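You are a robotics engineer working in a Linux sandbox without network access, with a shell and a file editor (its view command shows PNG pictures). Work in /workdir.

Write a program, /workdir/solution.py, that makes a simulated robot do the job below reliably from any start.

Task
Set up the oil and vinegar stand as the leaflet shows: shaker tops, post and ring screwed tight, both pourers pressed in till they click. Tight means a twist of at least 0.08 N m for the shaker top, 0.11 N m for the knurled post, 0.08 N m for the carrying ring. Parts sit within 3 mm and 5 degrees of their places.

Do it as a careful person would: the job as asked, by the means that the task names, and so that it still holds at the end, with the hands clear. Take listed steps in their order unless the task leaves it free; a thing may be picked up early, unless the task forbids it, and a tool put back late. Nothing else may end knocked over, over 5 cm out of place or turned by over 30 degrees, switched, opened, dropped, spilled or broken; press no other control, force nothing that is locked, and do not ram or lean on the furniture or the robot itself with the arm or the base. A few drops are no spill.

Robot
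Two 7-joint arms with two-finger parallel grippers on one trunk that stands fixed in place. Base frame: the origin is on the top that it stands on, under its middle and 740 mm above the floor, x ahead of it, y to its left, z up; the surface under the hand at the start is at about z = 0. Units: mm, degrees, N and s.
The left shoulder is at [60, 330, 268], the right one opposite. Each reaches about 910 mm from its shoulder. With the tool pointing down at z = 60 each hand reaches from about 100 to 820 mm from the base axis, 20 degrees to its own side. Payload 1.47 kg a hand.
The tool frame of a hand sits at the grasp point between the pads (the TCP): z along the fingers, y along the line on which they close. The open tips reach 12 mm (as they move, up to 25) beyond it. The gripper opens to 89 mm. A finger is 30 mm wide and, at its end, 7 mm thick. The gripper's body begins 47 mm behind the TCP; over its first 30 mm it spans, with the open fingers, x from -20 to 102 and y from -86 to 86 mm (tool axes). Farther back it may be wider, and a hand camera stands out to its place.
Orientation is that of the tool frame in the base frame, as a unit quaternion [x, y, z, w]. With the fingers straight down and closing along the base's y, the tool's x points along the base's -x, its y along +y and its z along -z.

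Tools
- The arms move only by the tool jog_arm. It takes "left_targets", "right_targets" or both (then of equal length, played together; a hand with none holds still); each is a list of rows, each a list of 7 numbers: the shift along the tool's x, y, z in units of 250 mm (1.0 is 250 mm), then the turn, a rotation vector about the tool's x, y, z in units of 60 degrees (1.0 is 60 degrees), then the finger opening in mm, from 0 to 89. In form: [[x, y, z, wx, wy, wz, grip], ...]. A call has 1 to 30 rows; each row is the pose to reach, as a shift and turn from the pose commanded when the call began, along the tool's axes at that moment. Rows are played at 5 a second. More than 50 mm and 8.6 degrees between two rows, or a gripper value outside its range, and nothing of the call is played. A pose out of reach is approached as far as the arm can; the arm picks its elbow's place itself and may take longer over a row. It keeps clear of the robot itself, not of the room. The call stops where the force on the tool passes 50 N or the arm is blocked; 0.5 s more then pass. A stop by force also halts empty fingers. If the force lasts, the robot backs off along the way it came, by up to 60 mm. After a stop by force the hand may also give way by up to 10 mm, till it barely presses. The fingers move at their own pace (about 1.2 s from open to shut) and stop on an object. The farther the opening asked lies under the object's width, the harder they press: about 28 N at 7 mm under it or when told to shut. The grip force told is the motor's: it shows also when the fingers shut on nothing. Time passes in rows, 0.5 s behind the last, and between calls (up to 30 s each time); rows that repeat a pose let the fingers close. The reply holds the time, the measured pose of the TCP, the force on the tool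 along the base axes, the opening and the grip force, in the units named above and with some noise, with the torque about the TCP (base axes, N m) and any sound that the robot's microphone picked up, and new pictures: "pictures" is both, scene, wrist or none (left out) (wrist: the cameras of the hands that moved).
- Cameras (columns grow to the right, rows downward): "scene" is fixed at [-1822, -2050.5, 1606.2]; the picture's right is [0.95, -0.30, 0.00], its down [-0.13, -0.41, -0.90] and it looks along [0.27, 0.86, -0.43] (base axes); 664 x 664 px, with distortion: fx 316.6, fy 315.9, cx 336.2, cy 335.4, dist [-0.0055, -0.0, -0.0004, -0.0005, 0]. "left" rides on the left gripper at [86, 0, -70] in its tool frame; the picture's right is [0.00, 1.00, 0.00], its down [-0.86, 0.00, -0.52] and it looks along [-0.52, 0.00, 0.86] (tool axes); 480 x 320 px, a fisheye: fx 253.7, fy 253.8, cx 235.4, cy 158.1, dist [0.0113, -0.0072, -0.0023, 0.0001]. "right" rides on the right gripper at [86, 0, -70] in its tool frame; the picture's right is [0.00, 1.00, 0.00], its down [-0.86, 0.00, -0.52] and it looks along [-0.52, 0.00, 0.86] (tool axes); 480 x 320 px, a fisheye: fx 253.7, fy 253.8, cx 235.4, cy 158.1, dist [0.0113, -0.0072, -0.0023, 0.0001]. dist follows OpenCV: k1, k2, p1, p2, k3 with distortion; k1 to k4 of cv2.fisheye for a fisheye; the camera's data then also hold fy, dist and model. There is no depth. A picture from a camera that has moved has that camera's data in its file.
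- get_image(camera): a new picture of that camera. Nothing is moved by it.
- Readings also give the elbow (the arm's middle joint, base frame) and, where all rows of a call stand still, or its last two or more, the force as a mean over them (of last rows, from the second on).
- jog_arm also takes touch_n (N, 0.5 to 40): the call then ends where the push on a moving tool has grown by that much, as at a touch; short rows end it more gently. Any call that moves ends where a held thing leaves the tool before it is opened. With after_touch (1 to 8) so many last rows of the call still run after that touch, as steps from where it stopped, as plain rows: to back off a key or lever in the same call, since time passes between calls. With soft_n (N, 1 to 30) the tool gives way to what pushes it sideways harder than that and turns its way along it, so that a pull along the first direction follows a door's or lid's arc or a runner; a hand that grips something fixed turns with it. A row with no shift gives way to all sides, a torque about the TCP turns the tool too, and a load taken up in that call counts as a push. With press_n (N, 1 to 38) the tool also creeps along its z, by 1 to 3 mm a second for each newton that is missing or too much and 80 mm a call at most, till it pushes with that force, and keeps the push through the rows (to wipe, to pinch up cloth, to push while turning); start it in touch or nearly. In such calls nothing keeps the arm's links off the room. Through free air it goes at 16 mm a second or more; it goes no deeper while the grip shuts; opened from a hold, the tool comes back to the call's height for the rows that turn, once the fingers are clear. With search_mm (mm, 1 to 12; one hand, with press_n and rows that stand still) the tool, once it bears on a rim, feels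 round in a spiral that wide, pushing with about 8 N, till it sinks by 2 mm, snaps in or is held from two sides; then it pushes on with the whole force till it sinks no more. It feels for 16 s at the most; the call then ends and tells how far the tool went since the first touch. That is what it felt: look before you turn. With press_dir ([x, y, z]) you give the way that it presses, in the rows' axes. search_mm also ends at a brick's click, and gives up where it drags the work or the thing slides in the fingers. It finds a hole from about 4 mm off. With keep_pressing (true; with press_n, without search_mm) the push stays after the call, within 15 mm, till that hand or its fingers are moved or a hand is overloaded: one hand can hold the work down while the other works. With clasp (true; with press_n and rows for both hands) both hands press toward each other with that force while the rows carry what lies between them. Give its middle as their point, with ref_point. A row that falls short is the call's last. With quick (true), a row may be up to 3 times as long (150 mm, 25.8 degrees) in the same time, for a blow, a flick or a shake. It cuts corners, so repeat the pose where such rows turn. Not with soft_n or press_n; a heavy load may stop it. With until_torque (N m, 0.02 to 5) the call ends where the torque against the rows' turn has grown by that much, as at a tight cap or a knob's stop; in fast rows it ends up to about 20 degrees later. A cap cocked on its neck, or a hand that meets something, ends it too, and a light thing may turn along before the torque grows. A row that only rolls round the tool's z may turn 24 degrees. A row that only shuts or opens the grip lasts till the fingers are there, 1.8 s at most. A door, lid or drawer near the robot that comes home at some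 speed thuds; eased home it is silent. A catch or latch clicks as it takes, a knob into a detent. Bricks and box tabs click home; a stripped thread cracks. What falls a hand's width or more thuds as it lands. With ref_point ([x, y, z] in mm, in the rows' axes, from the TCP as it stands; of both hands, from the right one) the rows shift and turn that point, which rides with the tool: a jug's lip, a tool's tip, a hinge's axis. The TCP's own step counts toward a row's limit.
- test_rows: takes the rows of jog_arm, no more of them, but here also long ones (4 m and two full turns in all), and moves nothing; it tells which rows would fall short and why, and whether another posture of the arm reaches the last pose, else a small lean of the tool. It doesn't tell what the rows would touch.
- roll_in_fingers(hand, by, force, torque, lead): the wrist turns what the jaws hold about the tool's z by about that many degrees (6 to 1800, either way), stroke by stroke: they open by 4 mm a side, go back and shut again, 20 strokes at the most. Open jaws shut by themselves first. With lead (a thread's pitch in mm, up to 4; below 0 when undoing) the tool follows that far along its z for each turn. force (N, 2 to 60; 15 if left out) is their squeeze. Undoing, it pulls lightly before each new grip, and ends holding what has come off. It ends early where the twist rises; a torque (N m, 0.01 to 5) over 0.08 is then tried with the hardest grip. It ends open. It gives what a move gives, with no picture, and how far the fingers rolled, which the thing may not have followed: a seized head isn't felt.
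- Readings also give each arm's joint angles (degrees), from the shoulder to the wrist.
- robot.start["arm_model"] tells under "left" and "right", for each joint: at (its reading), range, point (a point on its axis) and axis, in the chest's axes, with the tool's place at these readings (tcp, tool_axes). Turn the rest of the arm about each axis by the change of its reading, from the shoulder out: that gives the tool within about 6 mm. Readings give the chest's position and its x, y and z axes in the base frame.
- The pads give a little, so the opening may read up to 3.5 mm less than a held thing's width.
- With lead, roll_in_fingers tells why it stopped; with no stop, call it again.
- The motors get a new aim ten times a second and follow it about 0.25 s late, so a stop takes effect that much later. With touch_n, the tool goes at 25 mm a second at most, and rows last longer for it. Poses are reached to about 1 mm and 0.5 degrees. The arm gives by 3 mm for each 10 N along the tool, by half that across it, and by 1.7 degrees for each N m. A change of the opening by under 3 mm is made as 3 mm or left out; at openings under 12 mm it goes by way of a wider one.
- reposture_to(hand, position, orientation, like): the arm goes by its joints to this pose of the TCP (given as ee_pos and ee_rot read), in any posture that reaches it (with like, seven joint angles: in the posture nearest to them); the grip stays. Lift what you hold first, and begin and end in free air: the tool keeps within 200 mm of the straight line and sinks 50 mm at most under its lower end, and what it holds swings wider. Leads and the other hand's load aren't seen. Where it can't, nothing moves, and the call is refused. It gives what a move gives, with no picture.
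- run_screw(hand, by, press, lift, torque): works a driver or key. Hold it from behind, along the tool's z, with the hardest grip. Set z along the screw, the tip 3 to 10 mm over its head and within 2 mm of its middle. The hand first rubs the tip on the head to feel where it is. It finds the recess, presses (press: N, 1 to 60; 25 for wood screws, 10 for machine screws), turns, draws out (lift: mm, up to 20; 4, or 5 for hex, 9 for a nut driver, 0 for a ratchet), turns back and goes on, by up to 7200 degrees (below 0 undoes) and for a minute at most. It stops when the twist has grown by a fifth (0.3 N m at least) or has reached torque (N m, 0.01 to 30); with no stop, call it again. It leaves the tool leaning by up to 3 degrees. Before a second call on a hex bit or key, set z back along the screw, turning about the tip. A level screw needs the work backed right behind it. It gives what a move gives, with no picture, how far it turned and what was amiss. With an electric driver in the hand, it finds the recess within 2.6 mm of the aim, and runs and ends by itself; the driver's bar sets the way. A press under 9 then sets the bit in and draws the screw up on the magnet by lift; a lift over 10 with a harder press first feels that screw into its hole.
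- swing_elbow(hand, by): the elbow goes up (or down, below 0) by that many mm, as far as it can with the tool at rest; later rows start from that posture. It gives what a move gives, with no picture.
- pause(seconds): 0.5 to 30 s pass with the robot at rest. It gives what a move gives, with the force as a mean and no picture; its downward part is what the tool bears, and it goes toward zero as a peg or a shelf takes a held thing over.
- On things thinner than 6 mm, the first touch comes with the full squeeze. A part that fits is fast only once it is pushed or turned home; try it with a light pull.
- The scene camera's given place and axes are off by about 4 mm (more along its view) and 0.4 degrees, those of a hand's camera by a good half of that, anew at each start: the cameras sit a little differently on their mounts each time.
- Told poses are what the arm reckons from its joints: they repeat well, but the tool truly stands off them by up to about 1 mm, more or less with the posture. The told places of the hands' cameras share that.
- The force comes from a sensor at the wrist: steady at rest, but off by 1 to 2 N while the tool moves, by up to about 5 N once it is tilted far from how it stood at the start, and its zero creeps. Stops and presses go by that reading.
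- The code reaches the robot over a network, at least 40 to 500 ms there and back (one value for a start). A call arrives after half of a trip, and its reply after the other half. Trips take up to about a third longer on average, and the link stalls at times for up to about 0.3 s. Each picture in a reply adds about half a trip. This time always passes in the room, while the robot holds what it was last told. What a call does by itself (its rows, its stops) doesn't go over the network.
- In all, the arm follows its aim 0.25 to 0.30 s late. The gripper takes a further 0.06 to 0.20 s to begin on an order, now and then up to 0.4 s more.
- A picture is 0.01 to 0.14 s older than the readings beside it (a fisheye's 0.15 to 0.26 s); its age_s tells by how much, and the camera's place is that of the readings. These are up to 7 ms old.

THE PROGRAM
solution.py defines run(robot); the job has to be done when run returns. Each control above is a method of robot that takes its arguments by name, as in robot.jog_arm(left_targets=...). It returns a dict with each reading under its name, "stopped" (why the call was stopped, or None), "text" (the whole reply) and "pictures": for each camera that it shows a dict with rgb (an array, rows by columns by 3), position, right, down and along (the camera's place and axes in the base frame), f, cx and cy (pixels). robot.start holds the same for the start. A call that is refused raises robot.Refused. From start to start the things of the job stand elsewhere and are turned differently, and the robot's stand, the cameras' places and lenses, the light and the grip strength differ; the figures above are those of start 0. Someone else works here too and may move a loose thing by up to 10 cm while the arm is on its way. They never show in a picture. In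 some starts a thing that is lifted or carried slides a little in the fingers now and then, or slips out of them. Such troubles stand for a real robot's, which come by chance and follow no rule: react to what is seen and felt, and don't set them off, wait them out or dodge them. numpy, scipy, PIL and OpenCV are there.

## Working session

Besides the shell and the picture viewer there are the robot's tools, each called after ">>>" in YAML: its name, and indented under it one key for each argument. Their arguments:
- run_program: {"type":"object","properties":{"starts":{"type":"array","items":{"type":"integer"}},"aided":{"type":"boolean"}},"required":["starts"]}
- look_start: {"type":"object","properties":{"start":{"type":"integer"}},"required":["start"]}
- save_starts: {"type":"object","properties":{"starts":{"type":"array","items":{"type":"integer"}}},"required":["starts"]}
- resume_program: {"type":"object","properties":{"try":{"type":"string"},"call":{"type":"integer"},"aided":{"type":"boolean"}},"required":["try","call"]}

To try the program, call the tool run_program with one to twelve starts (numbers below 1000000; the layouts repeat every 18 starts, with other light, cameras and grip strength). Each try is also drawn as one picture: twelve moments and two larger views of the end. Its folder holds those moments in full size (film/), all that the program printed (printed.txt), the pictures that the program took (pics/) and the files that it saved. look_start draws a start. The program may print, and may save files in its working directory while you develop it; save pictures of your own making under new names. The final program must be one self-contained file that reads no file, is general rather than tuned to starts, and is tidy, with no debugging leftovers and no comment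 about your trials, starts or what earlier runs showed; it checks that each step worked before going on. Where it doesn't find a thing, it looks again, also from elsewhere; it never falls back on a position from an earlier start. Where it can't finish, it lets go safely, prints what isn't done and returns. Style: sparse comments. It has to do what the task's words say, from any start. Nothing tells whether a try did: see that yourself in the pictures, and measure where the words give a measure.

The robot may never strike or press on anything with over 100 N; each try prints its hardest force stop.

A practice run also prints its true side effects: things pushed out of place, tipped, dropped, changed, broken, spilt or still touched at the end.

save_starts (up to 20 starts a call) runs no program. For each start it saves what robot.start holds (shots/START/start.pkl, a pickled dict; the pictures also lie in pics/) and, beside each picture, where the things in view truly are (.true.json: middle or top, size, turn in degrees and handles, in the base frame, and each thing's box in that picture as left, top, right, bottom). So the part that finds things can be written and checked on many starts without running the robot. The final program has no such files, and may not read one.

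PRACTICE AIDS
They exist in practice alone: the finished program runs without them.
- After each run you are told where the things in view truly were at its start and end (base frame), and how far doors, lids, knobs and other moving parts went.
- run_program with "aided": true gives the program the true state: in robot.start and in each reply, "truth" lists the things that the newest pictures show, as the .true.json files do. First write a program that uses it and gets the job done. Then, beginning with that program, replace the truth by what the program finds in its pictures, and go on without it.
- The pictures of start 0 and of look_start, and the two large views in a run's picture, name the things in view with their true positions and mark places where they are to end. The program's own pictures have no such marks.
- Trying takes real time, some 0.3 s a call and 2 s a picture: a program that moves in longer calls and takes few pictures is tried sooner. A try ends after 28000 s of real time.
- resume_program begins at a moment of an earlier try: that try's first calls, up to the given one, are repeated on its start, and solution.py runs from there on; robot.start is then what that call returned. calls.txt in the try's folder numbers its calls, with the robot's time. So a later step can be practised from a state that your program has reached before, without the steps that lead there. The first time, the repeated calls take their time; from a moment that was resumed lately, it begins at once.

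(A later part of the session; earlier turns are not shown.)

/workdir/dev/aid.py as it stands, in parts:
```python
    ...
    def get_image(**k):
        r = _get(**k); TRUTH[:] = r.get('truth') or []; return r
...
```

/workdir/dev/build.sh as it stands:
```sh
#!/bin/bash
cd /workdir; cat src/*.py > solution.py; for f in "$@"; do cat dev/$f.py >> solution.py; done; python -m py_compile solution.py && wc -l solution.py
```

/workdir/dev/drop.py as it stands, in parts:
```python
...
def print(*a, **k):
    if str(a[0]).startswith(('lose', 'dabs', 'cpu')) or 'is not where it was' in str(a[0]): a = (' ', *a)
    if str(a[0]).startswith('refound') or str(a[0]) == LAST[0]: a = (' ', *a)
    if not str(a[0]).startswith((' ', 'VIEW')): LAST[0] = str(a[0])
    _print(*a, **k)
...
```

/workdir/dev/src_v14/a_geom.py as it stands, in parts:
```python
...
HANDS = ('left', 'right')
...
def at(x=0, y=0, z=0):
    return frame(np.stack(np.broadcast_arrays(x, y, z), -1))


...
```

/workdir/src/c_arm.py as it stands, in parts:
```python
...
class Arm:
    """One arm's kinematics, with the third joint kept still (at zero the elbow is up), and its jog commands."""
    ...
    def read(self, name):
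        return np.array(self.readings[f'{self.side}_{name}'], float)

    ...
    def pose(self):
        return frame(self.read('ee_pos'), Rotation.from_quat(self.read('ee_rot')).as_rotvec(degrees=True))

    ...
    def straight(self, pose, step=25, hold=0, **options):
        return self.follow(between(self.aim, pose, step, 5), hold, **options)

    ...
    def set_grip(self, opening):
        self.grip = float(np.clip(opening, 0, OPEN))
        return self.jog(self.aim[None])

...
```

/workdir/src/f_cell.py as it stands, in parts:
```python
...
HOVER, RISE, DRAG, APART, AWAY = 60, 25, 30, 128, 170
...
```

```bash
cd /workdir && ls runs | tail -20; cat dev/x_ring2.py; cat dev/x_leaf.py; cat dev/aid.py; ls runs/092_start118
```

```text
084_start106
085_start106
086_start3
087_start3
088_start3
089_start3
090_start112
090_start113
090_start114
090_start115
090_start116
090_start117
091_start118
091_start119
091_start120
091_start121
091_start122
091_start123
092_start118
092_start119

def run(robot):
    robot.start['pictures'] = dict((s, robot.get_image(camera=s)['pictures'][s]) for s in HANDS)
    job = Job(robot); arm = [a for a in job.cell.arms if a.side == 'left'][0]; home = arm.aim
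    def say(m, look=False):
        t = [(t['centre'], t['yaw'], t['tilt']) for t in robot.get_image(camera='left').get('truth', []) if 'ring' in t['name'] or 'post' in t['name']] if look else ''
        print(m, np.round(arm.pose[:3, 3], 1), np.round(turn_of(inv(home) @ arm.pose)[2], 1), arm.width, arm.read('wrist_force'), arm.read('wrist_torque')[2], arm.joints[6], t)
    job.plinth.pose = at(322, -102, 0) @ rot_z(-45)
    post, ring = job.parts[4:6]
    post.pose = at(330, -94, 20); post.ride_on(job.plinth)
    ring.pose = at(330, -94, 154) @ rot_z(-3); ring.ride_on(post)
    jog = Arm.jog
    def logged(self, *a, **k):
        r = jog(self, *a, **k); say('jog'); return r
    Arm.jog = logged
    job.reach_down = lambda part, opening: (arm, home, 0, np.arange(-108, 220, 6.))
    job.check_seated = lambda *a: None
    job.screw(ring); say('end', 1); print(ring.turned, ring.home)

import pickle
def run(robot):
    job = Job(robot); cell = job.cell; job.fold_arms()
    left, right = [[a for a in cell.arms if a.side == s][0] for s in ('right', 'left')]
    cell.floor = 230
    cell.travel(left, np.array([60, -60, 0, 120, 0, 60, 0.]))
    out = []
    def shot():
        left.call('pause', seconds=.6)
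        out.append((right.joints, right.width, robot.get_image(camera='right')['pictures']['right']))
    best = []
    for q7 in (0, 170):
      for q6 in range(15, 100, 5):
        q = np.array([68, -60, 0, 120, 0, q6, q7], float); C = left.forward(q[None])[0][0] @ job.sight.told[left]
        best.append((angle_between(C[:3, 2], np.array([300, 250, 560]) - C[:3, 3]), q6, q7))
    print(min(best)); _, q6, q7 = min(best)
    cell.travel(left, np.array([68, -60, 0, 120, 0, q6, q7], float))
    for q in ([10, -14, 0, 100, 0, 94, 0], [10, -14, 0, 100, 90, 94, 0], [10, -14, 0, 100, -90, 94, 0], [10, -14, 0, 100, 90, 30, 0], [50, -45, 0, 125, 0, 100, 0], [-40, -14, 0, 100, 90, 94, 0]):
        try:
            cell.travel(right, np.array(q, float)); shot()
        except Trouble as t: print(t)
    pickle.dump(out, open('arm.pkl', 'wb'))


# ======== dev aid
import pickle, time, traceback
np.set_printoptions(precision=1, suppress=True, linewidth=250)
import builtins
LOG = open('log.txt', 'w')
def print(*a, **k):
    builtins.print(*a, file=LOG, flush=True)
    if not str(a[0]).startswith((' ', 'VIEW', 'screwed')): builtins.print(NV[0], *[str(x)[-700:] for x in a])
FITS = []; TRUTH = []; NV = [0]; T0 = time.process_time()
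_call = Arm.call
NC = [0]; CAP = 900
def call(self, tool, **o):
    NC[0] += 1
    if NC[0] > CAP: raise RuntimeError('call cap')
    try: r = _call(self, tool, **o)
    except Trouble: print('  REFUSED', tool, np.round(self.joints), np.round(o.get('like', [])), np.round(o.get('position', []))); raise
    extra = {k: v for k, v in r.items() if not k.startswith(('left_', 'right_', 'chest', 'stopped', 'left joints', 'right joints')) and k not in ('text', 'pictures', 'truth', 'clock')}
    if tool != 'pause':
        rows = o.get(self.side + '_targets', [])
        print(f"  {r['clock']:.0f} {self.side[0]} {tool[:3]}{len(rows) or ''}", {k: v for k, v in o.items() if k in ('touch_n', 'until_torque', 'search_mm')} or '', self.pose[:3, 3], 'q', np.round(self.joints).astype(int), 'w', self.width, 'F', self.read('wrist_force'), 'Tz %.2f' % self.read('wrist_torque')[2], (r['stopped'] or '').replace('stopped in ', '')[:75], extra or '')
    return r
Arm.call = call
_take = Sight.take_in
def take_in(self, arm, p):
    v = _take(self, arm, p); v.truth = list(TRUTH); v.n = NV[0]
    import sys
    if sys._getframe(1).f_code.co_name != 'look': return v
    NV[0] += 1; v.n = NV[0]; why = sys._getframe(2).f_code.co_name; why = sys._getframe(3).f_code.co_name if why == 'look_round' else why
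    print('VIEW', v.n, why, arm.side, 'cpu %.0f' % (time.process_time() - T0))
    pickle.dump(dict(picture={**p, 'rgb': cv2.imencode('.png', p['rgb'])[1]}, pose=v.pose, tcp=arm.pose, side=arm.side, why=why, truth=v.truth, width=arm.width,
                     blockers=[(b.name, b.solids, b.pose) for b in v.blockers], things=[(t.name, t.pose, getattr(t.host, 'name', getattr(t.host, 'side', None))) for t in self.cell.things]), open(f'v{v.n:03d}.pkl', 'wb'))
    return v
Sight.take_in = take_in
def vs_truth(thing, truth):
    ts = [t for t in truth if thing.name in t['name']]
    if not ts: return ''
    t = min(ts, key=lambda t: length(t['centre'] - thing.middle)); return f"truth {t['centre']} {t['yaw']} {t['tilt']} err {thing.middle - t['centre'] if thing.name != 'leaflet' else (thing.pose - true_pose(t))[:3, 3]}"
_verify = Sight.verify
def verify(self, *a):
    QUIET[0] = True; r = _verify(self, *a); QUIET[0] = False; return r
Sight.verify = verify
_adopt = Sight.adopt
def adopt(self, thing, support, pose):
    r = _adopt(self, thing, support, pose)
    if r:
        msg = vs_truth(thing, [t for e in self.evidence[::-1] for t in e.view.truth]); u = round(support, 2)
        print('refound' if thing.handled else '  found', thing.name, len(self.evidence), u, thing.middle, np.round(angle_between(thing.pose[:3, 2], UP)), msg)
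        ts = [length(t['centre'] - thing.middle) for e in self.evidence for t in e.view.truth if thing.name in t['name']]
        if ts and min(ts) > (40 if thing.name == 'leaflet' else 8) and thing.name != 'plinth': print('BAD FIND', thing.name, u, thing.middle, msg)
    return r
Sight.adopt = adopt
_lower = Job.lower
def lower(self, arm, seat, *a):
    h = _lower(self, arm, seat, *a); print('  dab', arm.load.name, 'h %.1f' % h, 'fit %.1f' % (arm.load.pose - seat)[2, 3]); DAB[0] += 1; return h
Job.lower = lower
DAB = [0]
_dab = Job.dab_in
def dab_in(self, arm, *a):
    DAB[0] = 0
    try: _dab(self, arm, *a)
    finally:
        if DAB[0] > 1: print('dabs', arm.load.name, DAB[0])
Job.dab_in = dab_in
_lose = Sight.lose
def lose(self, thing):
    import sys
    print('lose', thing.name, 'in', sys._getframe(1).f_code.co_name, thing.middle, vs_truth(thing, TRUTH)); return _lose(self, thing)
Sight.lose = lose
_screw = Job.screw
def screw(self, part):
    try: _screw(self, part)
    finally: print('screwed', part.name, part.turned)
Job.screw = screw
_fit = fit
def fit(thing, views, sigma, pivot=None, others=()):
    if thing.name != 'fingers' and not QUIET[0]:
        FITS.append(dict(view=views[-1].n, name=thing.name, solids=thing.solids, before=thing.pose, sigma=sigma, pivot=pivot, others=[(o.name, o.pose) for o in others], held=isinstance(thing.host, Arm))); pickle.dump(FITS, open('fits.pkl', 'wb'))
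    before = thing.pose; u = _fit(thing, views, sigma, pivot, others); d = thing.pose @ inv(before)
    if thing.name == 'fingers': print('    cal', round(u, 2), thing.pose[:3, 3]); return u
    if not QUIET[0]:
        msg = vs_truth(thing, views[-1].truth)
        print('    fit', thing.name, round(u, 2), 'moved', thing.pose[:3, 3] - before[:3, 3], turn_of(d), msg)
    return u
QUIET = [False]
_run = run
def run(robot):
    _get = robot.get_image
    def get_image(**k):
        r = _get(**k); TRUTH[:] = r.get('truth') or []; return r
    robot.get_image = get_image
    try: _run(robot)
    except Exception: print(traceback.format_exc())
    print('cpu', time.process_time() - T0)
def true_pose(t):
    c, name = np.array(t['centre'], float), t['name']
    if 'leaflet' in name: return at(c[0], c[1], 0) @ rot_z(t['yaw']) @ Leaflet.rests[0]
    if t['tilt'] < 3 or not any(k in name for k in ('ring', 'pourer', 'bottle', 'shaker', 'post')):
        return at(c[0], c[1], t['foot_top_z'][0]) @ rot_z(t['yaw'])
    if 'ring' in name: return at(*c) @ rot_z(t['yaw'] - 90) @ rot_y(t['tilt']) @ rot_z(90) @ at(z=-28.3)
    return at(*c) @ rot_z(t['yaw'] + 180) @ rot_y(t['tilt']) @ at(z=-t['size'][2] / 2)
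calls.txt
film
film.png
fits.pkl
log.txt
pics
printed.txt
solution.py
v001.pkl
v002.pkl
v003.pkl
v004.pkl
v005.pkl
v006.pkl
v007.pkl
v008.pkl
v009.pkl
v010.pkl
v011.pkl
v012.pkl
v013.pkl
v014.pkl
v015.pkl
v016.pkl
v017.pkl
v018.pkl
v019.pkl
v020.pkl
v021.pkl
v022.pkl
v023.pkl
v024.pkl
v025.pkl
v026.pkl
v027.pkl
v028.pkl
v029.pkl
v030.pkl
v031.pkl
v032.pkl
v033.pkl
v034.pkl
v035.pkl
v036.pkl
v037.pkl
v038.pkl
v039.pkl
v040.pkl
v041.pkl
v042.pkl
v043.pkl
v044.pkl
v045.pkl
v046.pkl
v047.pkl
v048.pkl
v049.pkl
v050.pkl
v051.pkl
v052.pkl
v053.pkl
```

```bash
cd /workdir && grep -n "snap" runs/092_start118/log.txt; awk 'NR>=430' runs/092_start118/log.txt | grep -n "" | sed -n 1,5p >/dev/null; L=$(grep -n snap runs/092_start118/log.txt | head -1 | cut -d: -f1); sed -n "$((L-16)),\$p" runs/092_start118/log.txt | cut -c1-200 | sed 's/q \[[^]]*\]//' | head -120; tail -60 runs/092_start118/calls.txt | cut -c1-120
```

```text
439:  665 l jog1  [337.2   5.7 173.4] q [ 48  -5   1 132   0  52  -5] w 16.8 F [-2.1  2.  14.9] Tz -0.02  {'heard': 'snap'}
494:  746 r jog1  [ 337.7 -106.2  172.3] q [ 38 -18   1 146   0  52   2] w 16.8 F [-2.7 -3.5 28. ] Tz 0.01  {'heard': 'snap'}
    fit pourer 0.77 moved [ 0.1  0.2 -1.6] [-0.2  0.3 -0. ] truth [335.0, 8.0, 152.0] 30.0 0 err [-0.7 -0.8 -1.6]
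  644 l jog1  [401.5  47.1 154.5]  w 13.3 F [-4.2 -3.   4.6] Tz 0.00  
  647 l rep  [414.   54.3 213.5]  w 13.3 F [-1.9 -1.6  1.5] Tz -0.02  
  649 l rep  [333.8   7.4 238.6]  w 13.3 F [-0.8  0.3  0.4] Tz 0.01  
VIEW 46 reach_down left cpu 38
    fit plinth 0.8 moved [ 1.7  0.3 -0.1] [0.  0.  0.2] truth [305.0, -50.0, 20.0] -90.0 0 err [ 0.5 -0.6 71.4]
    fit pourer 0.87 moved [ 0.2 -0.6  0. ] [ 0.  0. -0.] truth [335.0, 8.0, 152.0] 30.0 0 err [ 0.8 -1.2 -0.1]
  653 l jog1  [335.7   6.4 223.9]  w 13.3 F [-0.8  0.3  0.7] Tz 0.02  
  655 l jog9 {'touch_n': 7} [335.5   6.9 177.9]  w 13.3 F [-0.9  0.3  0.7] Tz 0.01  
  656 l jog1  [335.5   6.7 175.3]  w 13.3 F [-0.6  0.4  1.1] Tz 0.01  
  658 l jog1  [335.9   6.4 174.8]  w 13.3 F [-0.8  0.7  4.5] Tz 0.02  
  659 l jog1  [336.3   6.1 174.9]  w 13.6 F [-1.3  1.1  6.5] Tz 0.01  
  660 l jog1  [336.3   6.3 174.7]  w 13.6 F [-1.2  0.8  7.9] Tz 0.02  
  661 l jog1  [336.7   6.  174.6]  w 14.0 F [-2.   1.9 11.2] Tz 0.02  
  662 l jog1  [336.6   5.9 174.5]  w 14.0 F [-1.7  2.2 12.7] Tz 0.02  
  663 l jog1  [336.6   5.4 174. ]  w 14.0 F [-2.3  2.8 15.8] Tz 0.01  
  665 l jog1  [337.2   5.7 173.4]  w 16.8 F [-2.1  2.  14.9] Tz -0.02  {'heard': 'snap'}
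  666 l jog8  [335.4   8.  190.1]  w 13.3 F [-0.8  0.4  0.6] Tz 0.01 row 3 (left hand): the held thing left the tool; the commanded pose is now  
  668 l jog5  [335.1   8.3 237.6]  w 13.3 F [-0.8  0.4  0.5] Tz 0.01  
VIEW 47 check_seated left cpu 39
    fit plinth 0.78 moved [ 0.1  0.1 -0.1] [ 0.   0.  -0.1] truth [305.0, -50.0, 20.0] -90.0 0 err [ 0.6 -0.5 70.9]
    fit pourer 0.87 moved [ 0.  -0.3 -1.2] [ 0.2  0.2 -0. ] truth [336.0, 7.0, 151.0] 28.0 0 err [-0.1  0.  -1.3]
  673 r jog1  [ 338.1 -564.2  486.7]  w 47.6 F [-0.1  0.   0.1] Tz 0.00  
  676 l rep  [462.6 222.4 365.4]  w 13.3 F [-1.   0.3  0.6] Tz 0.01  
  679 l rep  [402.6 454.2 486.9]  w 13.3 F [-0.8  0.6  0.4] Tz 0.01  
  680 r rep  [ 474.  -535.8  288.2]  w 47.6 F [0.1 0.  0.2] Tz 0.01  
  682 r rep  [ 493.  -431.1   87.9]  w 47.6 F [ 0.  -0.2  0.1] Tz 0.01  
VIEW 48 pick right cpu 40
    fit pourer 0.62 moved [-1.2 -0.4  0. ] [0.  0.  0.9] truth [491.0, -430.0, 11.0] 135.0 90 err [-1.   0.7  0. ]
    fit pourer 0.6 moved [-1.2 -0.4  0. ] [0.  0.  0.8] truth [491.0, -430.0, 11.0] 135.0 90 err [-1.   0.7  0. ]
  686 r jog1  [ 491.8 -431.3   72.6]  w 47.6 F [-0.2  0.   0.2] Tz 0.02  
  688 r jog9 {'touch_n': 7} [ 492.2 -431.2   28. ]  w 47.6 F [-0.1 -0.1  0.5] Tz 0.01  
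  690 r jog1  [ 492.1 -431.2   28.3]  w 22.0 F [-0.2 -0.1  0.5] Tz 0.01  
  692 r jog5  [ 491.9 -431.1   53. ]  w 22.0 F [ 0.3  0.  -0.4] Tz 0.01  
  695 r rep  [ 423.3 -319.7  109.9]  w 22.0 F [-0.2 -0.1  0. ] Tz -0.01  
  697 r rep  [ 392.2 -187.3  264.8]  w 22.0 F [-0.6 -0.5  0. ] Tz -0.10  
  699 r rep  [ 343.8 -123.5  194.4]  w 22.0 F [-0.4 -0.5  0.3] Tz -0.08  
VIEW 49 bring_over right cpu 40
    fit pourer 0.79 moved [0.1 0.3 0.1] [ 0.3 -0.1 -0. ] truth [335.0, -109.0, 193.0] -60.0 1 err [ 0.4  0.2 -1.3]
    fit plinth 0.75 moved [-0.2  0.4 -0. ] [0.  0.  0.3] truth [305.0, -50.0, 20.0] -90.0 0 err [ 0.4 -0.1 71. ]
    fit vinegar bottle 0.96 moved [-0.1  0.   0. ] [ 0.  0. -0.] truth [335.0, -108.0, 78.0] 175.0 0 err [ 0.5 -0.2 -0. ]
  703 r jog2  [ 344.  -122.6  181.9]  w 22.0 F [-0.5 -0.2  0.2] Tz -0.07  
  704 r jog2 {'touch_n': 7} [ 343.6 -122.8  175.4]  w 22.0 F [-0.6 -0.3  0.4] Tz -0.09  
  709 r jog19 {'touch_n': 5} [ 344.2 -122.9  153.9]  w 22.0 F [-0.8 -0.4  1.3] Tz -0.10 row 17 (right hand): the force on the tool changed by as much as was asked
  dab pourer h -1.1 fit -1.1
  711 r jog1  [ 344.  -123.5  154. ]  w 32.5 F [-0.7 -0.4  0.2] Tz -0.11  
  712 r jog3  [ 374.  -175.4  154.2]  w 32.5 F [-0.6 -0.3  0.2] Tz -0.09  
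VIEW 50 check_seated right cpu 41
    fit plinth 0.83 moved [-0.7  1.3 -0. ] [ 0.   0.  -0.3] truth [305.0, -50.0, 20.0] -90.0 0 err [-0.3  1.2 71.5]
    fit pourer 0.9 moved [ 0.1 -0.2 -1.8] [0.5 0.1 0. ] truth [335.0, -109.0, 152.0] -60.0 0 err [-0.3  1.6 -1.8]
  716 r jog1  [ 374.  -175.4  154.2]  w 13.3 F [-0.6 -0.3  0.2] Tz -0.10  
  719 r rep  [ 292.4 -186.1  182.9]  w 13.3 F [-0.8 -0.5 -0.1] Tz -0.09  
  721 r rep  [ 292.8 -222.9  227.7]  w 13.3 F [-0.2  0.1 -0.4] Tz 0.02  
  723 r rep  [ 334.9 -106.6  238.9]  w 13.3 F [-0.4 -0.2 -0.2] Tz 0.00  
VIEW 51 reach_down right cpu 42
    fit plinth 0.79 moved [ 0.9 -1.3 -0.3] [0.  0.  0.2] truth [305.0, -50.0, 20.0] -90.0 0 err [ 0.6 -0.1 71.2]
    fit pourer 0.88 moved [ 0.4 -0.4  0. ] [0. 0. 0.] truth [335.0, -109.0, 152.0] -60.0 0 err [ 1.1  0.4 -0.3]
  727 r jog1  [ 336.5 -108.6  223.2]  w 13.3 F [-0.4  0.3 -0.3] Tz 0.00  
  730 r jog9 {'touch_n': 7} [ 336.3 -108.7  178.3]  w 13.3 F [-0.3 -0.1 -0.2] Tz 0.01  
  731 r jog1  [ 336.6 -108.4  174.6]  w 13.3 F [0.  0.1 1. ] Tz 0.00  
  732 r jog1  [ 336.7 -108.2  174.3]  w 13.3 F [-0.8 -0.1  3.6] Tz 0.01  
  733 r jog1  [ 336.5 -108.3  174.2]  w 13.6 F [0.1 0.2 5. ] Tz 0.00  
  734 r jog1  [ 337.2 -107.4  174.4]  w 13.6 F [-1.5 -1.3  9.3] Tz 0.00  
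  735 r jog1  [ 337.2 -107.3  174.3]  w 14.0 F [-1.9 -1.1 10.5] Tz 0.00  
  736 r jog1  [ 337.3 -107.6  174.2]  w 14.0 F [-2.1 -0.4 12.5] Tz 0.00  
  738 r jog1  [ 337.2 -107.2  174.1]  w 14.3 F [-1.4 -1.5 15.7] Tz 0.00  
  739 r jog1  [ 337.2 -106.7  171.9]  w 23.4 F [-2.1  1.5 12. ] Tz 0.00  
  741 r jog1  [ 337.6 -106.7  172.4]  w 18.9 F [-1.7 -0.7 17.9] Tz 0.01  
  742 r jog1  [ 337.8 -106.4  172.5]  w 18.9 F [-2.9 -1.3 21.5] Tz 0.01  
  743 r jog1  [ 337.7 -106.2  172.4]  w 18.9 F [-2.1 -2.  22.5] Tz 0.01  
  744 r jog1  [ 337.8 -106.4  172.2]  w 18.9 F [-2.3 -1.5 24.2] Tz 0.01  
  746 r jog1  [ 337.7 -106.2  172.3]  w 16.8 F [-2.7 -3.5 28. ] Tz 0.01  {'heard': 'snap'}
  748 r jog9  [ 333.9 -109.6  190.3]  w 15.0 F [-0.1  0.1 -0.2] Tz 0.00 row 4 (right hand): the held thing left the tool; the commanded pose is now 
  749 r jog5  [ 333.6 -109.9  238.4]  w 12.9 F [-0.1 -0.2 -0.2] Tz -0.01  
VIEW 52 check_seated right cpu 43
    fit plinth 0.78 moved [ 0.1 -0.3 -0.4] [ 0.   0.  -0.1] truth [305.0, -50.0, 20.0] -90.0 0 err [ 0.8 -0.4 70.6]
    fit pourer 0.85 moved [ 0.2  0.3 -1.4] [0.2 0.5 0. ] truth [336.0, -108.0, 151.0] -62.0 0 err [ 0.1 -0.5 -1.8]
  754 r jog1  [ 333.6 -109.9  238. ]  w 88.9 F [ 0.   0.1 -0.4] Tz 0.00  
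  757 r rep  [307.   17.7 311.8]  w 88.9 F [-0.4 -0.1 -0.3] Tz -0.01  
VIEW 53 inspect right cpu 44
    fit plinth 0.8 moved [ 0.4  0.8 -0.2] [0.  0.  0.1] truth [305.0, -50.0, 20.0] -90.0 0 err [ 1.2  0.4 70.8]
    fit salt shaker 0.65 moved [ 0.  -0.1  0. ] [0. 0. 0.] truth [270.0, -5.0, 49.0] 0.0 0 err [-0.2  1.   3.8]
    fit pepper shaker 0.68 moved [-0.1  0.   0. ] [0. 0. 0.] truth [269.0, -95.0, 49.0] -91.0 0 err [ 1.1 -0.1  3.8]
    fit shaker top 0.69 moved [-0.  -0.1  0. ] [ 0.  0. -0.] truth [270.0, -5.0, 77.0] 23.0 0 err [-0.2  0.9 -0.8]
    fit shaker top 0.78 moved [-0.  0.  0.] [0. 0. 0.] truth [269.0, -95.0, 77.0] 78.0 0 err [ 1.1 -0.1 -0.8]
    fit knurled post 0.77 moved [-0.1  0.   0. ] [0. 0. 0.] truth [317.0, -50.0, 90.0] -55.0 0 err [1.  0.3 3.8]
    fit carrying ring 0.52 moved [-0.1 -0.   0. ] [ 0.  0. -0.] truth [317.0, -50.0, 179.0] -87.0 0 err [ 0.9  0.3 -1.1]
    fit oil bottle 0.7 moved [ 0.2 -0.1  0. ] [ 0.  0. -0.] truth [336.0, 7.0, 78.0] -125.0 0 err [ 0.3  1.4 22.8]
    fit vinegar bottle 0.75 moved [ 0.   0.1 -0.1] [ 0.  0. -0.] truth [336.0, -108.0, 78.0] 175.0 0 err [ 0.2  0.4 22.8]
    fit pourer 0.74 moved [ 0.1 -0.1  0. ] [ 0.  0. -0.] truth [336.0, 7.0, 151.0] 28.0 0 err [ 0.4  1.2 -0.1]
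    fit pourer 0.67 moved [ 0.   0.1 -0.1] [ 0.  0. -0.] truth [336.0, -108.0, 151.0] -62.0 0 err [ 0.2  0.5 -0.3]
  762 l rep  [402.5 454.3 487. ]  w 13.3 F [-0.6  0.4  0.4] Tz 0.01  
  764 r rep  [ 444.1 -165.8  371.4]  w 88.9 F [-0.4 -0.5 -0.1] Tz 0.01  
  766 r rep  [ 451.4 -388.3  431.7]  w 88.9 F [ 0.1  0.  -0.6] Tz 0.00  
  768 r rep  [ 338.3 -563.9  487.4]  w 88.9 F [ 0.2  0.  -0.4] Tz -0.01  
The stand is set up.
cpu 44.874751169999996
358 666.5 s jog_arm
359 668.4 s jog_arm
360 669.7 s pause
361 670.1 s get_image
362 673.4 s jog_arm
363 676.0 s reposture_to
364 678.6 s reposture_to
365 680.5 s reposture_to
366 682.3 s reposture_to
367 683.6 s pause
368 684.0 s get_image
369 685.5 s jog_arm
370 688.2 s jog_arm
371 690.1 s jog_arm
372 692.0 s jog_arm
373 694.8 s reposture_to
374 697.4 s reposture_to
375 699.2 s reposture_to
376 700.6 s pause
377 700.9 s get_image
378 703.2 s jog_arm
379 704.5 s jog_arm
380 708.8 s jog_arm
381 710.7 s jog_arm
382 712.3 s jog_arm
383 713.7 s pause
384 714.0 s get_image
385 716.4 s jog_arm
386 718.9 s reposture_to
387 721.1 s reposture_to
388 723.1 s reposture_to
389 724.4 s pause
390 724.8 s get_image
391 727.0 s jog_arm
392 729.7 s jog_arm
393 730.8 s jog_arm
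394 731.9 s jog_arm
395 733.0 s jog_arm
396 734.1 s jog_arm
397 735.3 s jog_arm
398 736.4 s jog_arm
399 737.5 s jog_arm
400 739.1 s jog_arm
401 740.8 s jog_arm
402 741.9 s jog_arm
403 743.0 s jog_arm
404 744.1 s jog_arm
405 746.0 s jog_arm
406 747.5 s jog_arm
407 749.4 s jog_arm
408 750.8 s pause
409 751.1 s get_image
410 754.5 s jog_arm
411 756.7 s reposture_to
412 758.1 s pause
413 758.4 s get_image
414 761.6 s reposture_to
415 764.1 s reposture_to
416 765.8 s reposture_to
417 767.7 s reposture_to
```

```bash
cd /workdir && cat src/f_cell.py; grep -n "def tip_reach" -A8 src/*.py
```

```text
# ---------------------------------------------------------------- getting about

HOVER, RISE, DRAG, APART, AWAY = 60, 25, 30, 128, 170
Plan = namedtuple('Plan', 'cost arm pose joints opening hold')


def cheapest(plans):
    return min((plan for plan in plans if plan.cost < 70), key=lambda plan: plan.cost, default=None)


class Cell:
    """The arms, what stands round them, and the ways between. While things are missing, the hands keep above a floor
    as high as these."""

    def __init__(self, robot):
        self.readings = dict(robot.start)
        self.arms = [Arm(robot, side, self.readings) for side in HANDS]
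        feet = [drum(r, 0, z, WHITE, arm.base[0] + x, arm.base[1])
                for arm in self.arms for x, r, z in ((0, 67, 18), (0, 52, 215), (-80, 26, 70))]
        self.trunk = Thing('trunk', MAST + feet, at())
        self.things, self.last_places = [], []
        self.floor = self.doubt = 0
        self.table = None
        self.walls = np.array([[0, 1, 0, 480], [0, -1, 0, 480], [-.707, .707, 0, 580], [-.707, -.707, 0, 580]])

    def found(self):
        return [thing for thing in self.things if thing.pose is not None]

    def on_table(self, points, margin=0, front=FRONT):
        if self.table is None:
            return length(points - [300, 0, 0]) < 400 - margin
        x, y, _ = np.moveaxis(apply(inv(self.table), points), -1, 0)
        return np.min([640 - np.abs(x), y - front, WALL - y, points[..., 0] + 130], 0) > margin

    def assembly(self, base):
        """The base and all that rides on it as one thing, and the found things that are no part of that."""
        places = {thing: place for thing in self.things if (place := thing.place_on(base)) is not None}
        whole = base
        if len(places) > 1:
            whole = Thing(base.name, np.vstack([t.solids + np.r_[p[:3, 3], [0] * 6] for t, p in places.items()]), base.pose)
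        return whole, [thing for thing in self.found() if thing not in places]

    def ground(self, without):
        return Ground([self.trunk, *(thing for thing in self.assembly(without)[1] if not isinstance(thing.host, Arm))])

    def other(self, arm):
        return self.arms[arm is self.arms[0]]

    def gaps(self, arm, q, opening, load=None, other=None):
        """The free space round the arm, and round what it holds, for each row of joint angles."""
        centres, radii = arm.balls(q, opening, load)
        d = np.minimum((centres @ self.walls[:, :3].T + self.walls[:, 3]).min(-1), centres[..., 2] - self.floor)
        d += 8 * ((radii < 4) & (d > 4))
        for thing in [self.trunk, *self.found(), *self.last_places]:
            if thing is not arm.load:
                d = np.minimum(d, thing.distance(centres))
        theirs = self.other(arm).links((self.other(arm).joints if other is None else other)[None])
        axis = np.vstack([theirs[1][0, :-4], self.other(arm).points[1], apply(theirs[0], UP * [[0], [-90], [-170]])[0]])
        d = np.minimum(d, cdist(centres.reshape(-1, 3), axis).min(1).reshape(d.shape) - APART)
        return (d - radii * np.where(radii > 15, 1.12, 1)).min(1)

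    def set_table(self, plinth):
        """Takes the table to lie in line with the stand, with the wall behind, and finds each arm a rest out of the way."""
        self.table, inward = plinth, -plinth[:3, 1]
        self.walls = np.r_[inward, WALL - inward @ plinth[:3, 3]][None]
        q = np.array([[q1, *fold] for q1 in range(-90, 31, 10) for fold in (FOLDED[1:], (-14, 0, 88, 0, 106, 0))], float)
        for arm in self.arms:
            merit = np.minimum(length(arm.forward(q)[0][:, :2, 3] - plinth[:2, 3]), 520) - np.abs(q[:, 0]) + 2 * q[:, 1]
            arm.parked = q[np.argmax(merit + 20 * np.minimum(self.gaps(arm, q, OPEN, other=FOLDED), 35))]

    def route(self, arm, goal):
        """Joint waypoints to the goal, from a roadmap whose edges are checked only when a shortest way uses them."""
        ends, load = np.array([arm.joints, goal]), arm.load_balls()
        poses = arm.forward(ends)[0]
        tight = self.gaps(arm, ends, arm.width, load) - 1
        shifts = [at(z=z) @ poses @ at(z=-back) for z, back in ((40, 0), (90, 0), (150, 0), (240, 0), (0, 70), (90, 70))]
        near, ok = arm.solve(np.array(shifts), np.tile(ends, (len(shifts), 1)))
        near = near[ok]

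        def clear(q):
            away = np.abs(q[:, None] - ends).max(-1)
            ok = self.gaps(arm, q, arm.width, load) >= np.minimum((tight + margin / 35 * away).min(1), margin)
            return ok & (arm.spill_angle(q) < arm.spill_angle(ends).max() + 20)

        def free(a, b):
            q = np.linspace(a, b, int(np.abs(b - a).max() / 1.5) + 2)
            between_ends = np.abs(q[:, None] - ends).max(-1).min(1) > 15
            return not arm.shuns(q[between_ends]).any() and clear(q[1::7]).all() and clear(q).all()

        for spread, margin in ((12, 22), (30, 22), (20, 14), (50, 14), (20, 7), (50, 7)):
            mixed = ends[0] + RNG.uniform(-.3, 1.3, (120, 1)).clip(0, 1) * (ends[1] - ends[0])
            mixed += spread * RNG.normal([0, -.5, 0, -.3, 0, 0, 0], [1, 1, 0, 1, 1, 1, 1], (120, 7))
            extra = np.vstack([near, arm.levelled(mixed[arm.allows(mixed)])])
            nodes = np.vstack([ends, extra[clear(extra) & ~arm.shuns(extra)]])
            hands = arm.forward(nodes)[0][:, :3, 3]
            cost = cdist(nodes, nodes, 'chebyshev') + cdist(hands, hands) / 5 + 20
            checked = set()
            for _ in range(400):
                total, after = dijkstra(cost, indices=1, return_predecessors=True)
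                if np.isinf(total[0]):
                    break
                path = [0]
                while path[-1] != 1:
                    path.append(after[path[-1]])
                for i, j in zip(path, path[1:]):
                    if (i, j) not in checked and not free(nodes[i], nodes[j]):
                        cost[i, j] = cost[j, i] = 0
                        break
                    checked.add((i, j))
                else:
                    return nodes[path]
        arm.failed = np.vstack([arm.failed, goal])
        raise Trouble(f'no free way for the {arm.side} arm')

    def travel(self, arm, goal):
        path = self.route(arm, goal)
        for a, b in zip(path, path[1:]):
            for parts in range(1, 9):
                q = np.linspace(a, b, 2 * parts + 1)
                hands = arm.forward(q)[0][:, :3, 3]
                if length(hands[1::2] - (hands[:-1:2] + hands[2::2]) / 2).max() < 35 and np.abs(q[2] - q[0]).max() < 150:
                    break
            for stop in q[2::2] if np.abs(b - a).max() > .5 else ():
                arm.repose(stop)

    def rise(self, arm):
        """Lifts the hand straight up above the floor; where it cannot get so high, the floor is lowered to it."""
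        poses = at(z=np.arange(0, 260, 20)) @ arm.aim
        q, ok = arm.solve(poses, arm.joints)
        gaps = self.gaps(arm, q, arm.width, arm.load_balls()).clip(max=10)
        steps = np.argmin(np.r_[(np.diff(gaps) > 1) & ok[1:], False])
        self.floor = np.clip(self.floor + gaps[steps], 0, self.floor)
        if steps:
            arm.straight(poses[steps])

    def take_turn(self, arm, goal):
        """Brings the arm to the goal, once the other one is out of the way."""
        other = self.other(arm)
        if other.load is None and np.abs(other.joints - other.parked).max() > 5:
            self.travel(other, other.parked)
        self.travel(arm, goal)

    def rate(self, arm, poses, starts, opening):
        """Joint angles at the starts, and the cost of the straight ways from there to the poses."""
        q, ok = arm.solve(poses)
        begin = q.copy()
        begin[ok], reached = arm.solve(starts[ok], q[ok])
        ok[ok] = reached & (np.abs(begin - q)[ok].max(1) < 40)
        cost = np.full(len(q), np.inf)
        if ok.any():
            gaps = [self.gaps(arm, (q + k * (begin - q))[ok], opening, other=self.other(arm).parked) for k in (0, .3, .6, 1)]
            gap = np.minimum(np.min(gaps, 0), gaps[-1] - 4)
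            slack = np.minimum(q[ok] - arm.limits[:, 0], arm.limits[:, 1] - q[ok]).min(1).clip(0, q[ok, 3] - 20)
            cost[ok] = np.where(gap > 1, 60 / np.maximum(gap, 1), np.inf) + 20 / (slack + 2)
        cost[arm.shuns(begin) | arm.shuns(q)] += 20
        return begin, cost + np.abs(begin - arm.joints).max(1) / 80 + self.doubt * RNG.random(len(q))

    def pick_options(self, arm, part, hold, ground):
        """For each pitch, the best way to take the part, with the finger tips kept off the ground."""
        slides, last_resort = [0] if hold is part.holds[0] else [0, -5, 5, -10, 10], 8 * (hold.width > 50)
        tip = tip_reach(hold.width)
        pitch, slide, roll = (a.reshape(-1, len(part.rolls)) for a in np.meshgrid(hold.pitches, slides, part.rolls))
        poses = part.pose @ hold.spot @ pointing_down(roll, pitch)
        poses = poses @ at(x=slide + hold.shift * np.sin(np.radians(pitch)), z=hold.depth - tip)
        corners = np.array([[x, y * (hold.width / 2 + 7), tip] for x in (-15, 15) for y in (-1, 1)])
        back = (1.5 + ground.depth(apply(poses, corners)).max(-1)).clip(0) / np.maximum(-poses[..., 2, 2], .1)
        poses, ok = poses @ at(z=-back), (back < hold.depth - 2.2) & (poses[..., 2, 2] < .1)
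        best = {}
        for spare, extra in ((26, 0), (11, 4)):
            q, cost = np.zeros(ok.shape + (7,)), np.full(ok.shape, np.inf)
            q[ok], cost[ok] = self.rate(arm, poses[ok], poses[ok] @ at(z=-HOVER), hold.width + spare)
            cost += extra + last_resort + np.abs(slide) / 3 + angle_between(poses[..., :3, 2], -UP) / 8
            for i, j in enumerate(cost.argmin(1)):
                if cost[i, j] < (best[i].cost if i in best else np.inf):
                    best[i] = Plan(cost[i, j], arm, poses[i, j], q[i, j], hold.width + spare, hold)
        return list(best.values())

    def plan_place(self, arm, part, seats, held, hold):
        """The best of the seats for a part that the tool holds at the pose held, in the part's frame."""
        poses, opening = seats @ held, hold.width + 10
        q, cost = self.rate(arm, poses, at(z=part.overlap + RISE) @ poses, opening)
        ok = np.isfinite(cost)
        cost[ok] += self.rate(arm, poses[ok], poses[ok] @ at(z=-HOVER), opening)[1]
        cost += isinstance(part, Ring) * 8 * (np.abs(seats[:, :3, 0] @ seats[0, :3, 0]) < .99)
        i = cost.argmin()
        return Plan(cost[i] / 2, arm, poses[i], q[i], opening, hold)

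    def picks(self, part, holds):
        ground = self.ground(part)
        return [pick for arm in self.arms for hold in holds for pick in self.pick_options(arm, part, hold, ground)]

    def plan_pick(self, part, seats, picks=None):
        """The cheapest grasp that also serves to put the part on one of the seats."""
        picks, pose = self.picks(part, part.holds[:1]) if picks is None else picks, part.pose
        part.local = None
        costs = [self.plan_place(pick.arm, part, seats, inv(pose) @ pick.pose, pick.hold).cost for pick in picks]
        part.pose = pose
        return cheapest(pick._replace(cost=pick.cost + cost) for pick, cost in zip(picks, costs))

    def free_spots(self, part, rests, n=1500):
        """Places on the table well away from all else, the nearest first: for each, the part's poses in one of the rests."""
        poses = frame(RNG.uniform([100, -550, 0], [700, 550, 0], (n, 3))) @ rot_z(RNG.uniform(0, 360, n)) @ RNG.choice(rests, n)
        points = apply(poses, part.skin[::4])
        room = np.min([thing.distance(points) for thing in [self.trunk, *self.found()] if thing is not part], (0, 2))
        room *= (self.on_table(points, 90) & (apply(inv(self.table), points)[..., 1] < 220)).all(1)
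        cost = length(points.mean(1) - part.middle) + 200 * RNG.random(n) - 30 * room.clip(0, 50)
        return poses[np.argsort(cost)[:30], None] @ rot_z(part.rolls - part.rolls[0])

    def resting_places(self, arm):
        """Poses in which to set the load down the same way up as it was taken, or at worst with the same slant."""
        part, taken = arm.load, arm.load.taken
        slanted = at(*-taken[:2, 3], 12 - apply(taken, part.skin)[:, 2].min()) @ taken
        for rest in min(part.rests, key=lambda rest: abs(rest[2, 2] - taken[2, 2])), slanted:
            stops = np.vstack(self.free_spots(part, [rest]))
            if np.isfinite(self.plan_place(arm, part, stops, inv(arm.grasp), arm.hold).cost):
                break
        return stops

    def plan_detour(self, part, seats):
        """A grasp, and a place on the table from which the part is easier to fit; none if it is to change hands."""
        if isinstance(part, Top) and (plan := cheapest(self.picks(part, [part.by_rim]))):
            return plan, None
        start, picks, fallback = part.pose, self.picks(part, part.holds), None
        rests = part.rests[:1] if part.spills and start[2, 2] > .9 else part.rests[isinstance(part, Post):]
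        for stops in sorted(self.free_spots(part, rests), key=lambda stops: part.spills and stops[0, 2, 2] < .9):
            plan = self.plan_pick(part, stops, picks)
            if plan:
                part.pose = stops[0]
                onward = self.plan_pick(part, seats)
                part.pose = start
                if onward and onward.cost < 35:
                    return plan, stops
                if not fallback or stops[0, 2, 2] > fallback[1][0, 2, 2]:
                    fallback = plan, stops
        return fallback or (None, None)

    def plan_meeting(self, giver, held, n=400):
        """Joint angles in which the giver holds its load out and the other arm faces it; which of the grasps that suits."""
        taker, choices = self.other(giver), RNG.integers(len(held), size=n)
        offers = frame(RNG.uniform([300, -100, 280], [500, 100, 450], (n, 3)), RNG.normal(0, 15, (n, 3)))
        offers = offers @ pointing_down(90 * np.sign(giver.base[1]), 90) @ rot_z(RNG.uniform(-90, 90, n))
        takes = offers @ giver.grasp @ held[choices]
        offering, cost = self.rate(giver, offers @ at(z=-AWAY), offers, OPEN)
        facing, more = self.rate(taker, takes, takes @ at(z=-AWAY), OPEN)
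        for i in np.argsort(cost + more)[:np.isfinite(cost + more).sum()]:
            if self.gaps(taker, facing[i, None], OPEN, other=offering[i])[0] > 0:
                return offering[i], facing[i], held[choices[i]]
        raise Trouble('no room for the hands to meet')

    def plan_drag(self, part, n=300):
        """Where to set the shut finger tips on the part, and the shift that draws it into the open."""
        ground, points, shifts = self.ground(part), apply(part.pose, part.skin), DRAG * round_about(DRAG, 8)
        swept = points + shifts[:, None, None] * np.linspace(.2, 1, 5)[:, None, None]
        beside = swept[:, -1:] + 22 * round_about(22, 10)[:, None]
        crowding = 5 * np.mean(ground.depth(swept) > 3, (1, 2)) + np.mean(ground.depth(beside) > 3, (1, 2))
        shift = frame(shifts[np.argmin(crowding + .02 * RNG.random(len(shifts)))])
        shell = np.vstack(apply(part.pose, part.shell))
        crest = shell[shell[:, 2] > shell[:, 2].max() - 2].mean(0) - .1 * shift[:3, 3]
        poses = frame(crest, RNG.normal(0, [20, 20, 0], (n, 3))) @ pointing_down(RNG.uniform(0, 360, n))
        lowest_edge = -np.clip(8 * poses[:, 2, :2], -1, 1) * [12, 4]
        poses = at(z=9) @ poses @ at(*-lowest_edge.T, -tip_reach(0))
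        plans = []
        for arm in self.arms:
            (q, cost), (_, onward) = (self.rate(arm, each, each @ at(z=-HOVER), 0) for each in (poses, shift @ poses))
            cost += onward + angle_between(poses[:, :3, 2], -UP) - np.abs(poses[:, :3, 0] @ shift[:3, 3]) / 2
            plans.append(Plan(cost.min(), arm, poses[cost.argmin()], q[cost.argmin()], 0, None))
        return min(plans, key=lambda plan: plan.cost), shift

    def plan_strokes(self, grip, opening, least):
        """The arm with the widest free range of rolls about a grip from above; these rolls, and their joints."""
        plans = []
        for arm in self.arms:
            rolls = np.arange(0, 360, 6.)
            poses = grip @ rot_z(rolls)
            q, cost = self.rate(arm, poses, poses @ at(z=-HOVER), opening)
            free = np.isfinite(cost) & (cost <= max(25, cost.min() + 8) + self.doubt)
            joined = free & np.roll(free, 1) & (np.abs(q - np.roll(q, 1, 0)).max(1) < 20)
            for first in np.nonzero(free & ~joined)[0]:
                n = np.argmin(np.roll(joined, -first - 1)) + 1
                busy = np.abs(arm.joints - arm.parked).max() > 5
                if 6 * n > least:
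                    plans.append((n * (2 if busy else 1), arm, rolls[first] + 6 * np.arange(n), np.roll(q, -first, 0)[:n]))
        if not plans:
            raise Trouble('no room to turn the hand')
        return max(plans, key=lambda plan: plan[0])[1:]


src/b_shapes.py:197:def tip_reach(opening):
src/b_shapes.py-198-    """How far the finger tips lie beyond the TCP."""
src/b_shapes.py-199-    return np.sqrt(55 ** 2 - (opening / 2 - 9) ** 2) - 30
src/b_shapes.py-200-
src/b_shapes.py-201-
src/b_shapes.py-202-FINGER_ENDS = [slab(-15.35, 14.15, side * 44.9 + .4, side * 52.5 + .4, -6.4, 11.6, FINGER) for side in (1, -1)]
src/b_shapes.py-203-
src/b_shapes.py-204-
src/b_shapes.py-205-def hand_solids(opening):
```

```bash
cd /workdir && cat > dev/x_press.py <<'EOF'

def run(robot):
    np.set_printoptions(precision=1, suppress=True, linewidth=250)
    readings = dict(robot.start)
    arm = min((Arm(robot, s, readings) for s in HANDS), key=lambda a: a.pose[2, 3])
    def say(m, look=False):
        t = [(t['centre'], t['yaw'], t['tilt']) for t in robot.get_image(camera=arm.side).get('truth', []) if 'pourer' in t['name'] or 'bottle' in t['name']] if look else ''
        print(m, arm.pose[:3, 3], arm.width, arm.read('finger_force'), arm.read('wrist_force'), arm.heard, t)
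    say('start', 1)
    start, zero = arm.aim, arm.read('wrist_force')
    arm.straight(start @ at(z=3)); say('down')
    arm.set_grip(0); say('shut', 1)
    for depth in np.arange(4, 40, 1.5):
        force = arm.read('wrist_force') - zero
        start = at(*.15 * force[:2]) @ start
        arm.straight(start @ at(z=depth)); say(depth)
        if (arm.read('wrist_force') - zero)[2] > 41:
            break
    arm.straight(start @ at(z=4), step=4); say('eased')
    arm.set_grip(30); say('open')
    arm.straight(start @ at(z=-HOVER), step=10); say('end', 1)
EOF
dev/build.sh x_press
```

```text
1924 solution.py
```

>>> resume_program:
  try: "092_start118"
  call: 392
  aided: true

```text
start 118: the program ran to its end; ended at 759 s after 25 calls; force stops 0; side effects: none; picture: runs/093_start118/film.png
truly, at the start (base frame, mm): salt shaker middle [380.0, 238.0, 29.0], turned 57.0 degrees; pepper shaker middle [378.0, 175.0, 29.0], turned -9.0 degrees; oil bottle middle [182.0, 106.0, 58.0], turned -152.0 degrees; vinegar bottle middle [455.0, -25.0, 58.0], turned -63.0 degrees; shaker top middle [183.0, -311.0, 9.0], turned -91.0 degrees; shaker top middle [386.0, -230.0, 9.0], turned 155.0 degrees; knurled post middle [290.0, -259.0, 75.0], turned -86.0 degrees; carrying ring middle [160.0, -128.0, 7.0], turned -135.0 degrees; pourer middle [491.0, -430.0, 11.0], turned 135.0 degrees; pourer middle [438.0, -123.0, 11.0], turned -177.0 degrees; leaflet middle [620.0, -136.0, 133.0], turned -93.0 degrees; fittings block middle [294.0, -319.0, 10.0], turned -86.0 degrees; marble plinth middle [305.0, -50.0, 20.0], turned -90.0 degrees; water glass middle [695.0, -570.0, 45.0], turned -65.0 degrees
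truly, at the end (base frame, mm): salt shaker middle [270.0, -5.0, 49.0], turned 0.0 degrees; pepper shaker middle [269.0, -95.0, 49.0], turned -91.0 degrees; oil bottle middle [336.0, 7.0, 78.0], turned -125.0 degrees; vinegar bottle middle [336.0, -108.0, 78.0], turned 174.0 degrees; shaker top middle [269.0, -95.0, 77.0], turned 78.0 degrees; shaker top middle [270.0, -5.0, 77.0], turned 23.0 degrees; knurled post middle [317.0, -50.0, 90.0], turned -55.0 degrees; carrying ring middle [317.0, -50.0, 179.0], turned -87.0 degrees; pourer middle [336.0, -108.0, 151.0], turned -63.0 degrees; pourer middle [336.0, 7.0, 151.0], turned 28.0 degrees; marble plinth middle [305.0, -50.0, 20.0], turned -90.0 degrees; fittings block middle [294.0, -319.0, 10.0], turned -86.0 degrees; leaflet middle [620.0, -136.0, 133.0], turned -93.0 degrees
start [ 336.5 -108.5  178.5] 13.3 0.1 [-0.3 -0.1 -0.2]  [([336.0, 7.0, 78.0], -125.0, 0), ([335.0, -108.0, 78.0], 175.0, 0), ([335.0, -109.0, 152.0], -60.0, 0), ([336.0, 7.0, 151.0], 28.0, 0)]
down [ 336.8 -108.4  175.2] 13.3 0.0 [-0.2 -0.1  0.1]  
shut [ 336.7 -108.3  175.8] 7.7 28.4 [-0.5  0.3  1.9]  [([336.0, 7.0, 78.0], -125.0, 0), ([335.0, -109.0, 78.0], 175.0, 0), ([336.0, -109.0, 152.0], -61.0, 0), ([336.0, 7.0, 151.0], 28.0, 0)]
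4.0 [ 336.8 -108.1  175.7] 7.7 27.8 [-1.3 -0.4  4.5]  
5.5 [ 336.6 -108.2  175.7] 7.7 27.8 [-0.2  0.2  5.8]  
7.0 [ 336.5 -108.1  175.7] 7.7 28.3 [-0.3 -0.3  7.7]  
8.5 [ 336.9 -107.9  175.6] 7.7 27.8 [-1.2 -1.3 11.6]  
10.0 [ 337.5 -107.2  175.6] 7.7 28.0 [-2.2 -1.4 13.7]  
11.5 [ 337.3 -107.2  175.5] 7.7 27.8 [-2.1 -1.6 16.4]  
13.0 [ 337.4 -107.   175.5] 7.7 28.1 [-2.2 -1.9 18.2]  
14.5 [ 337.7 -107.   175.4] 7.7 27.6 [-2.9 -1.3 21.7]  
16.0 [ 337.5 -106.9  175.4] 7.7 27.6 [-2.1 -1.9 23. ]  
17.5 [ 337.5 -106.9  175.3] 7.7 27.6 [-2.9 -1.7 26.3]  
19.0 [ 337.6 -106.9  174.6] 7.7 28.0 [-3.1 -1.7 26.8] snap 
20.5 [ 337.4 -106.7  174.6] 7.7 27.8 [-3.  -3.1 30.2] snap 
22.0 [ 337.3 -106.9  174.5] 7.7 28.2 [-3.  -2.3 31.3] snap 
23.5 [ 337.5 -106.8  174.5] 7.7 28.4 [-4.1 -2.8 35.2] snap 
25.0 [ 337.3 -106.9  174.5] 7.7 27.7 [-3.8 -2.6 36.1] snap 
26.5 [ 337.5 -106.8  174.4] 7.7 28.3 [-4.6 -3.5 39.7] snap 
28.0 [ 337.1 -106.9  174.4] 7.7 26.4 [-4.  -2.5 40.9] snap 
eased [ 331.4 -111.5  175.3] 7.7 28.0 [0.6 0.6 2.6] snap 
open [ 331.  -112.6  174.2] 30.4 0.1 [-0.6 -0.1 -0.1] snap 
end [ 330.4 -112.3  238.2] 30.4 0.1 [-0.2  0.3 -0.3] snap [([336.0, 7.0, 78.0], -125.0, 0), ([336.0, -108.0, 78.0], 174.0, 0), ([336.0, -108.0, 151.0], -63.0, 0), ([336.0, 7.0, 151.0], 28.0, 0)]
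```

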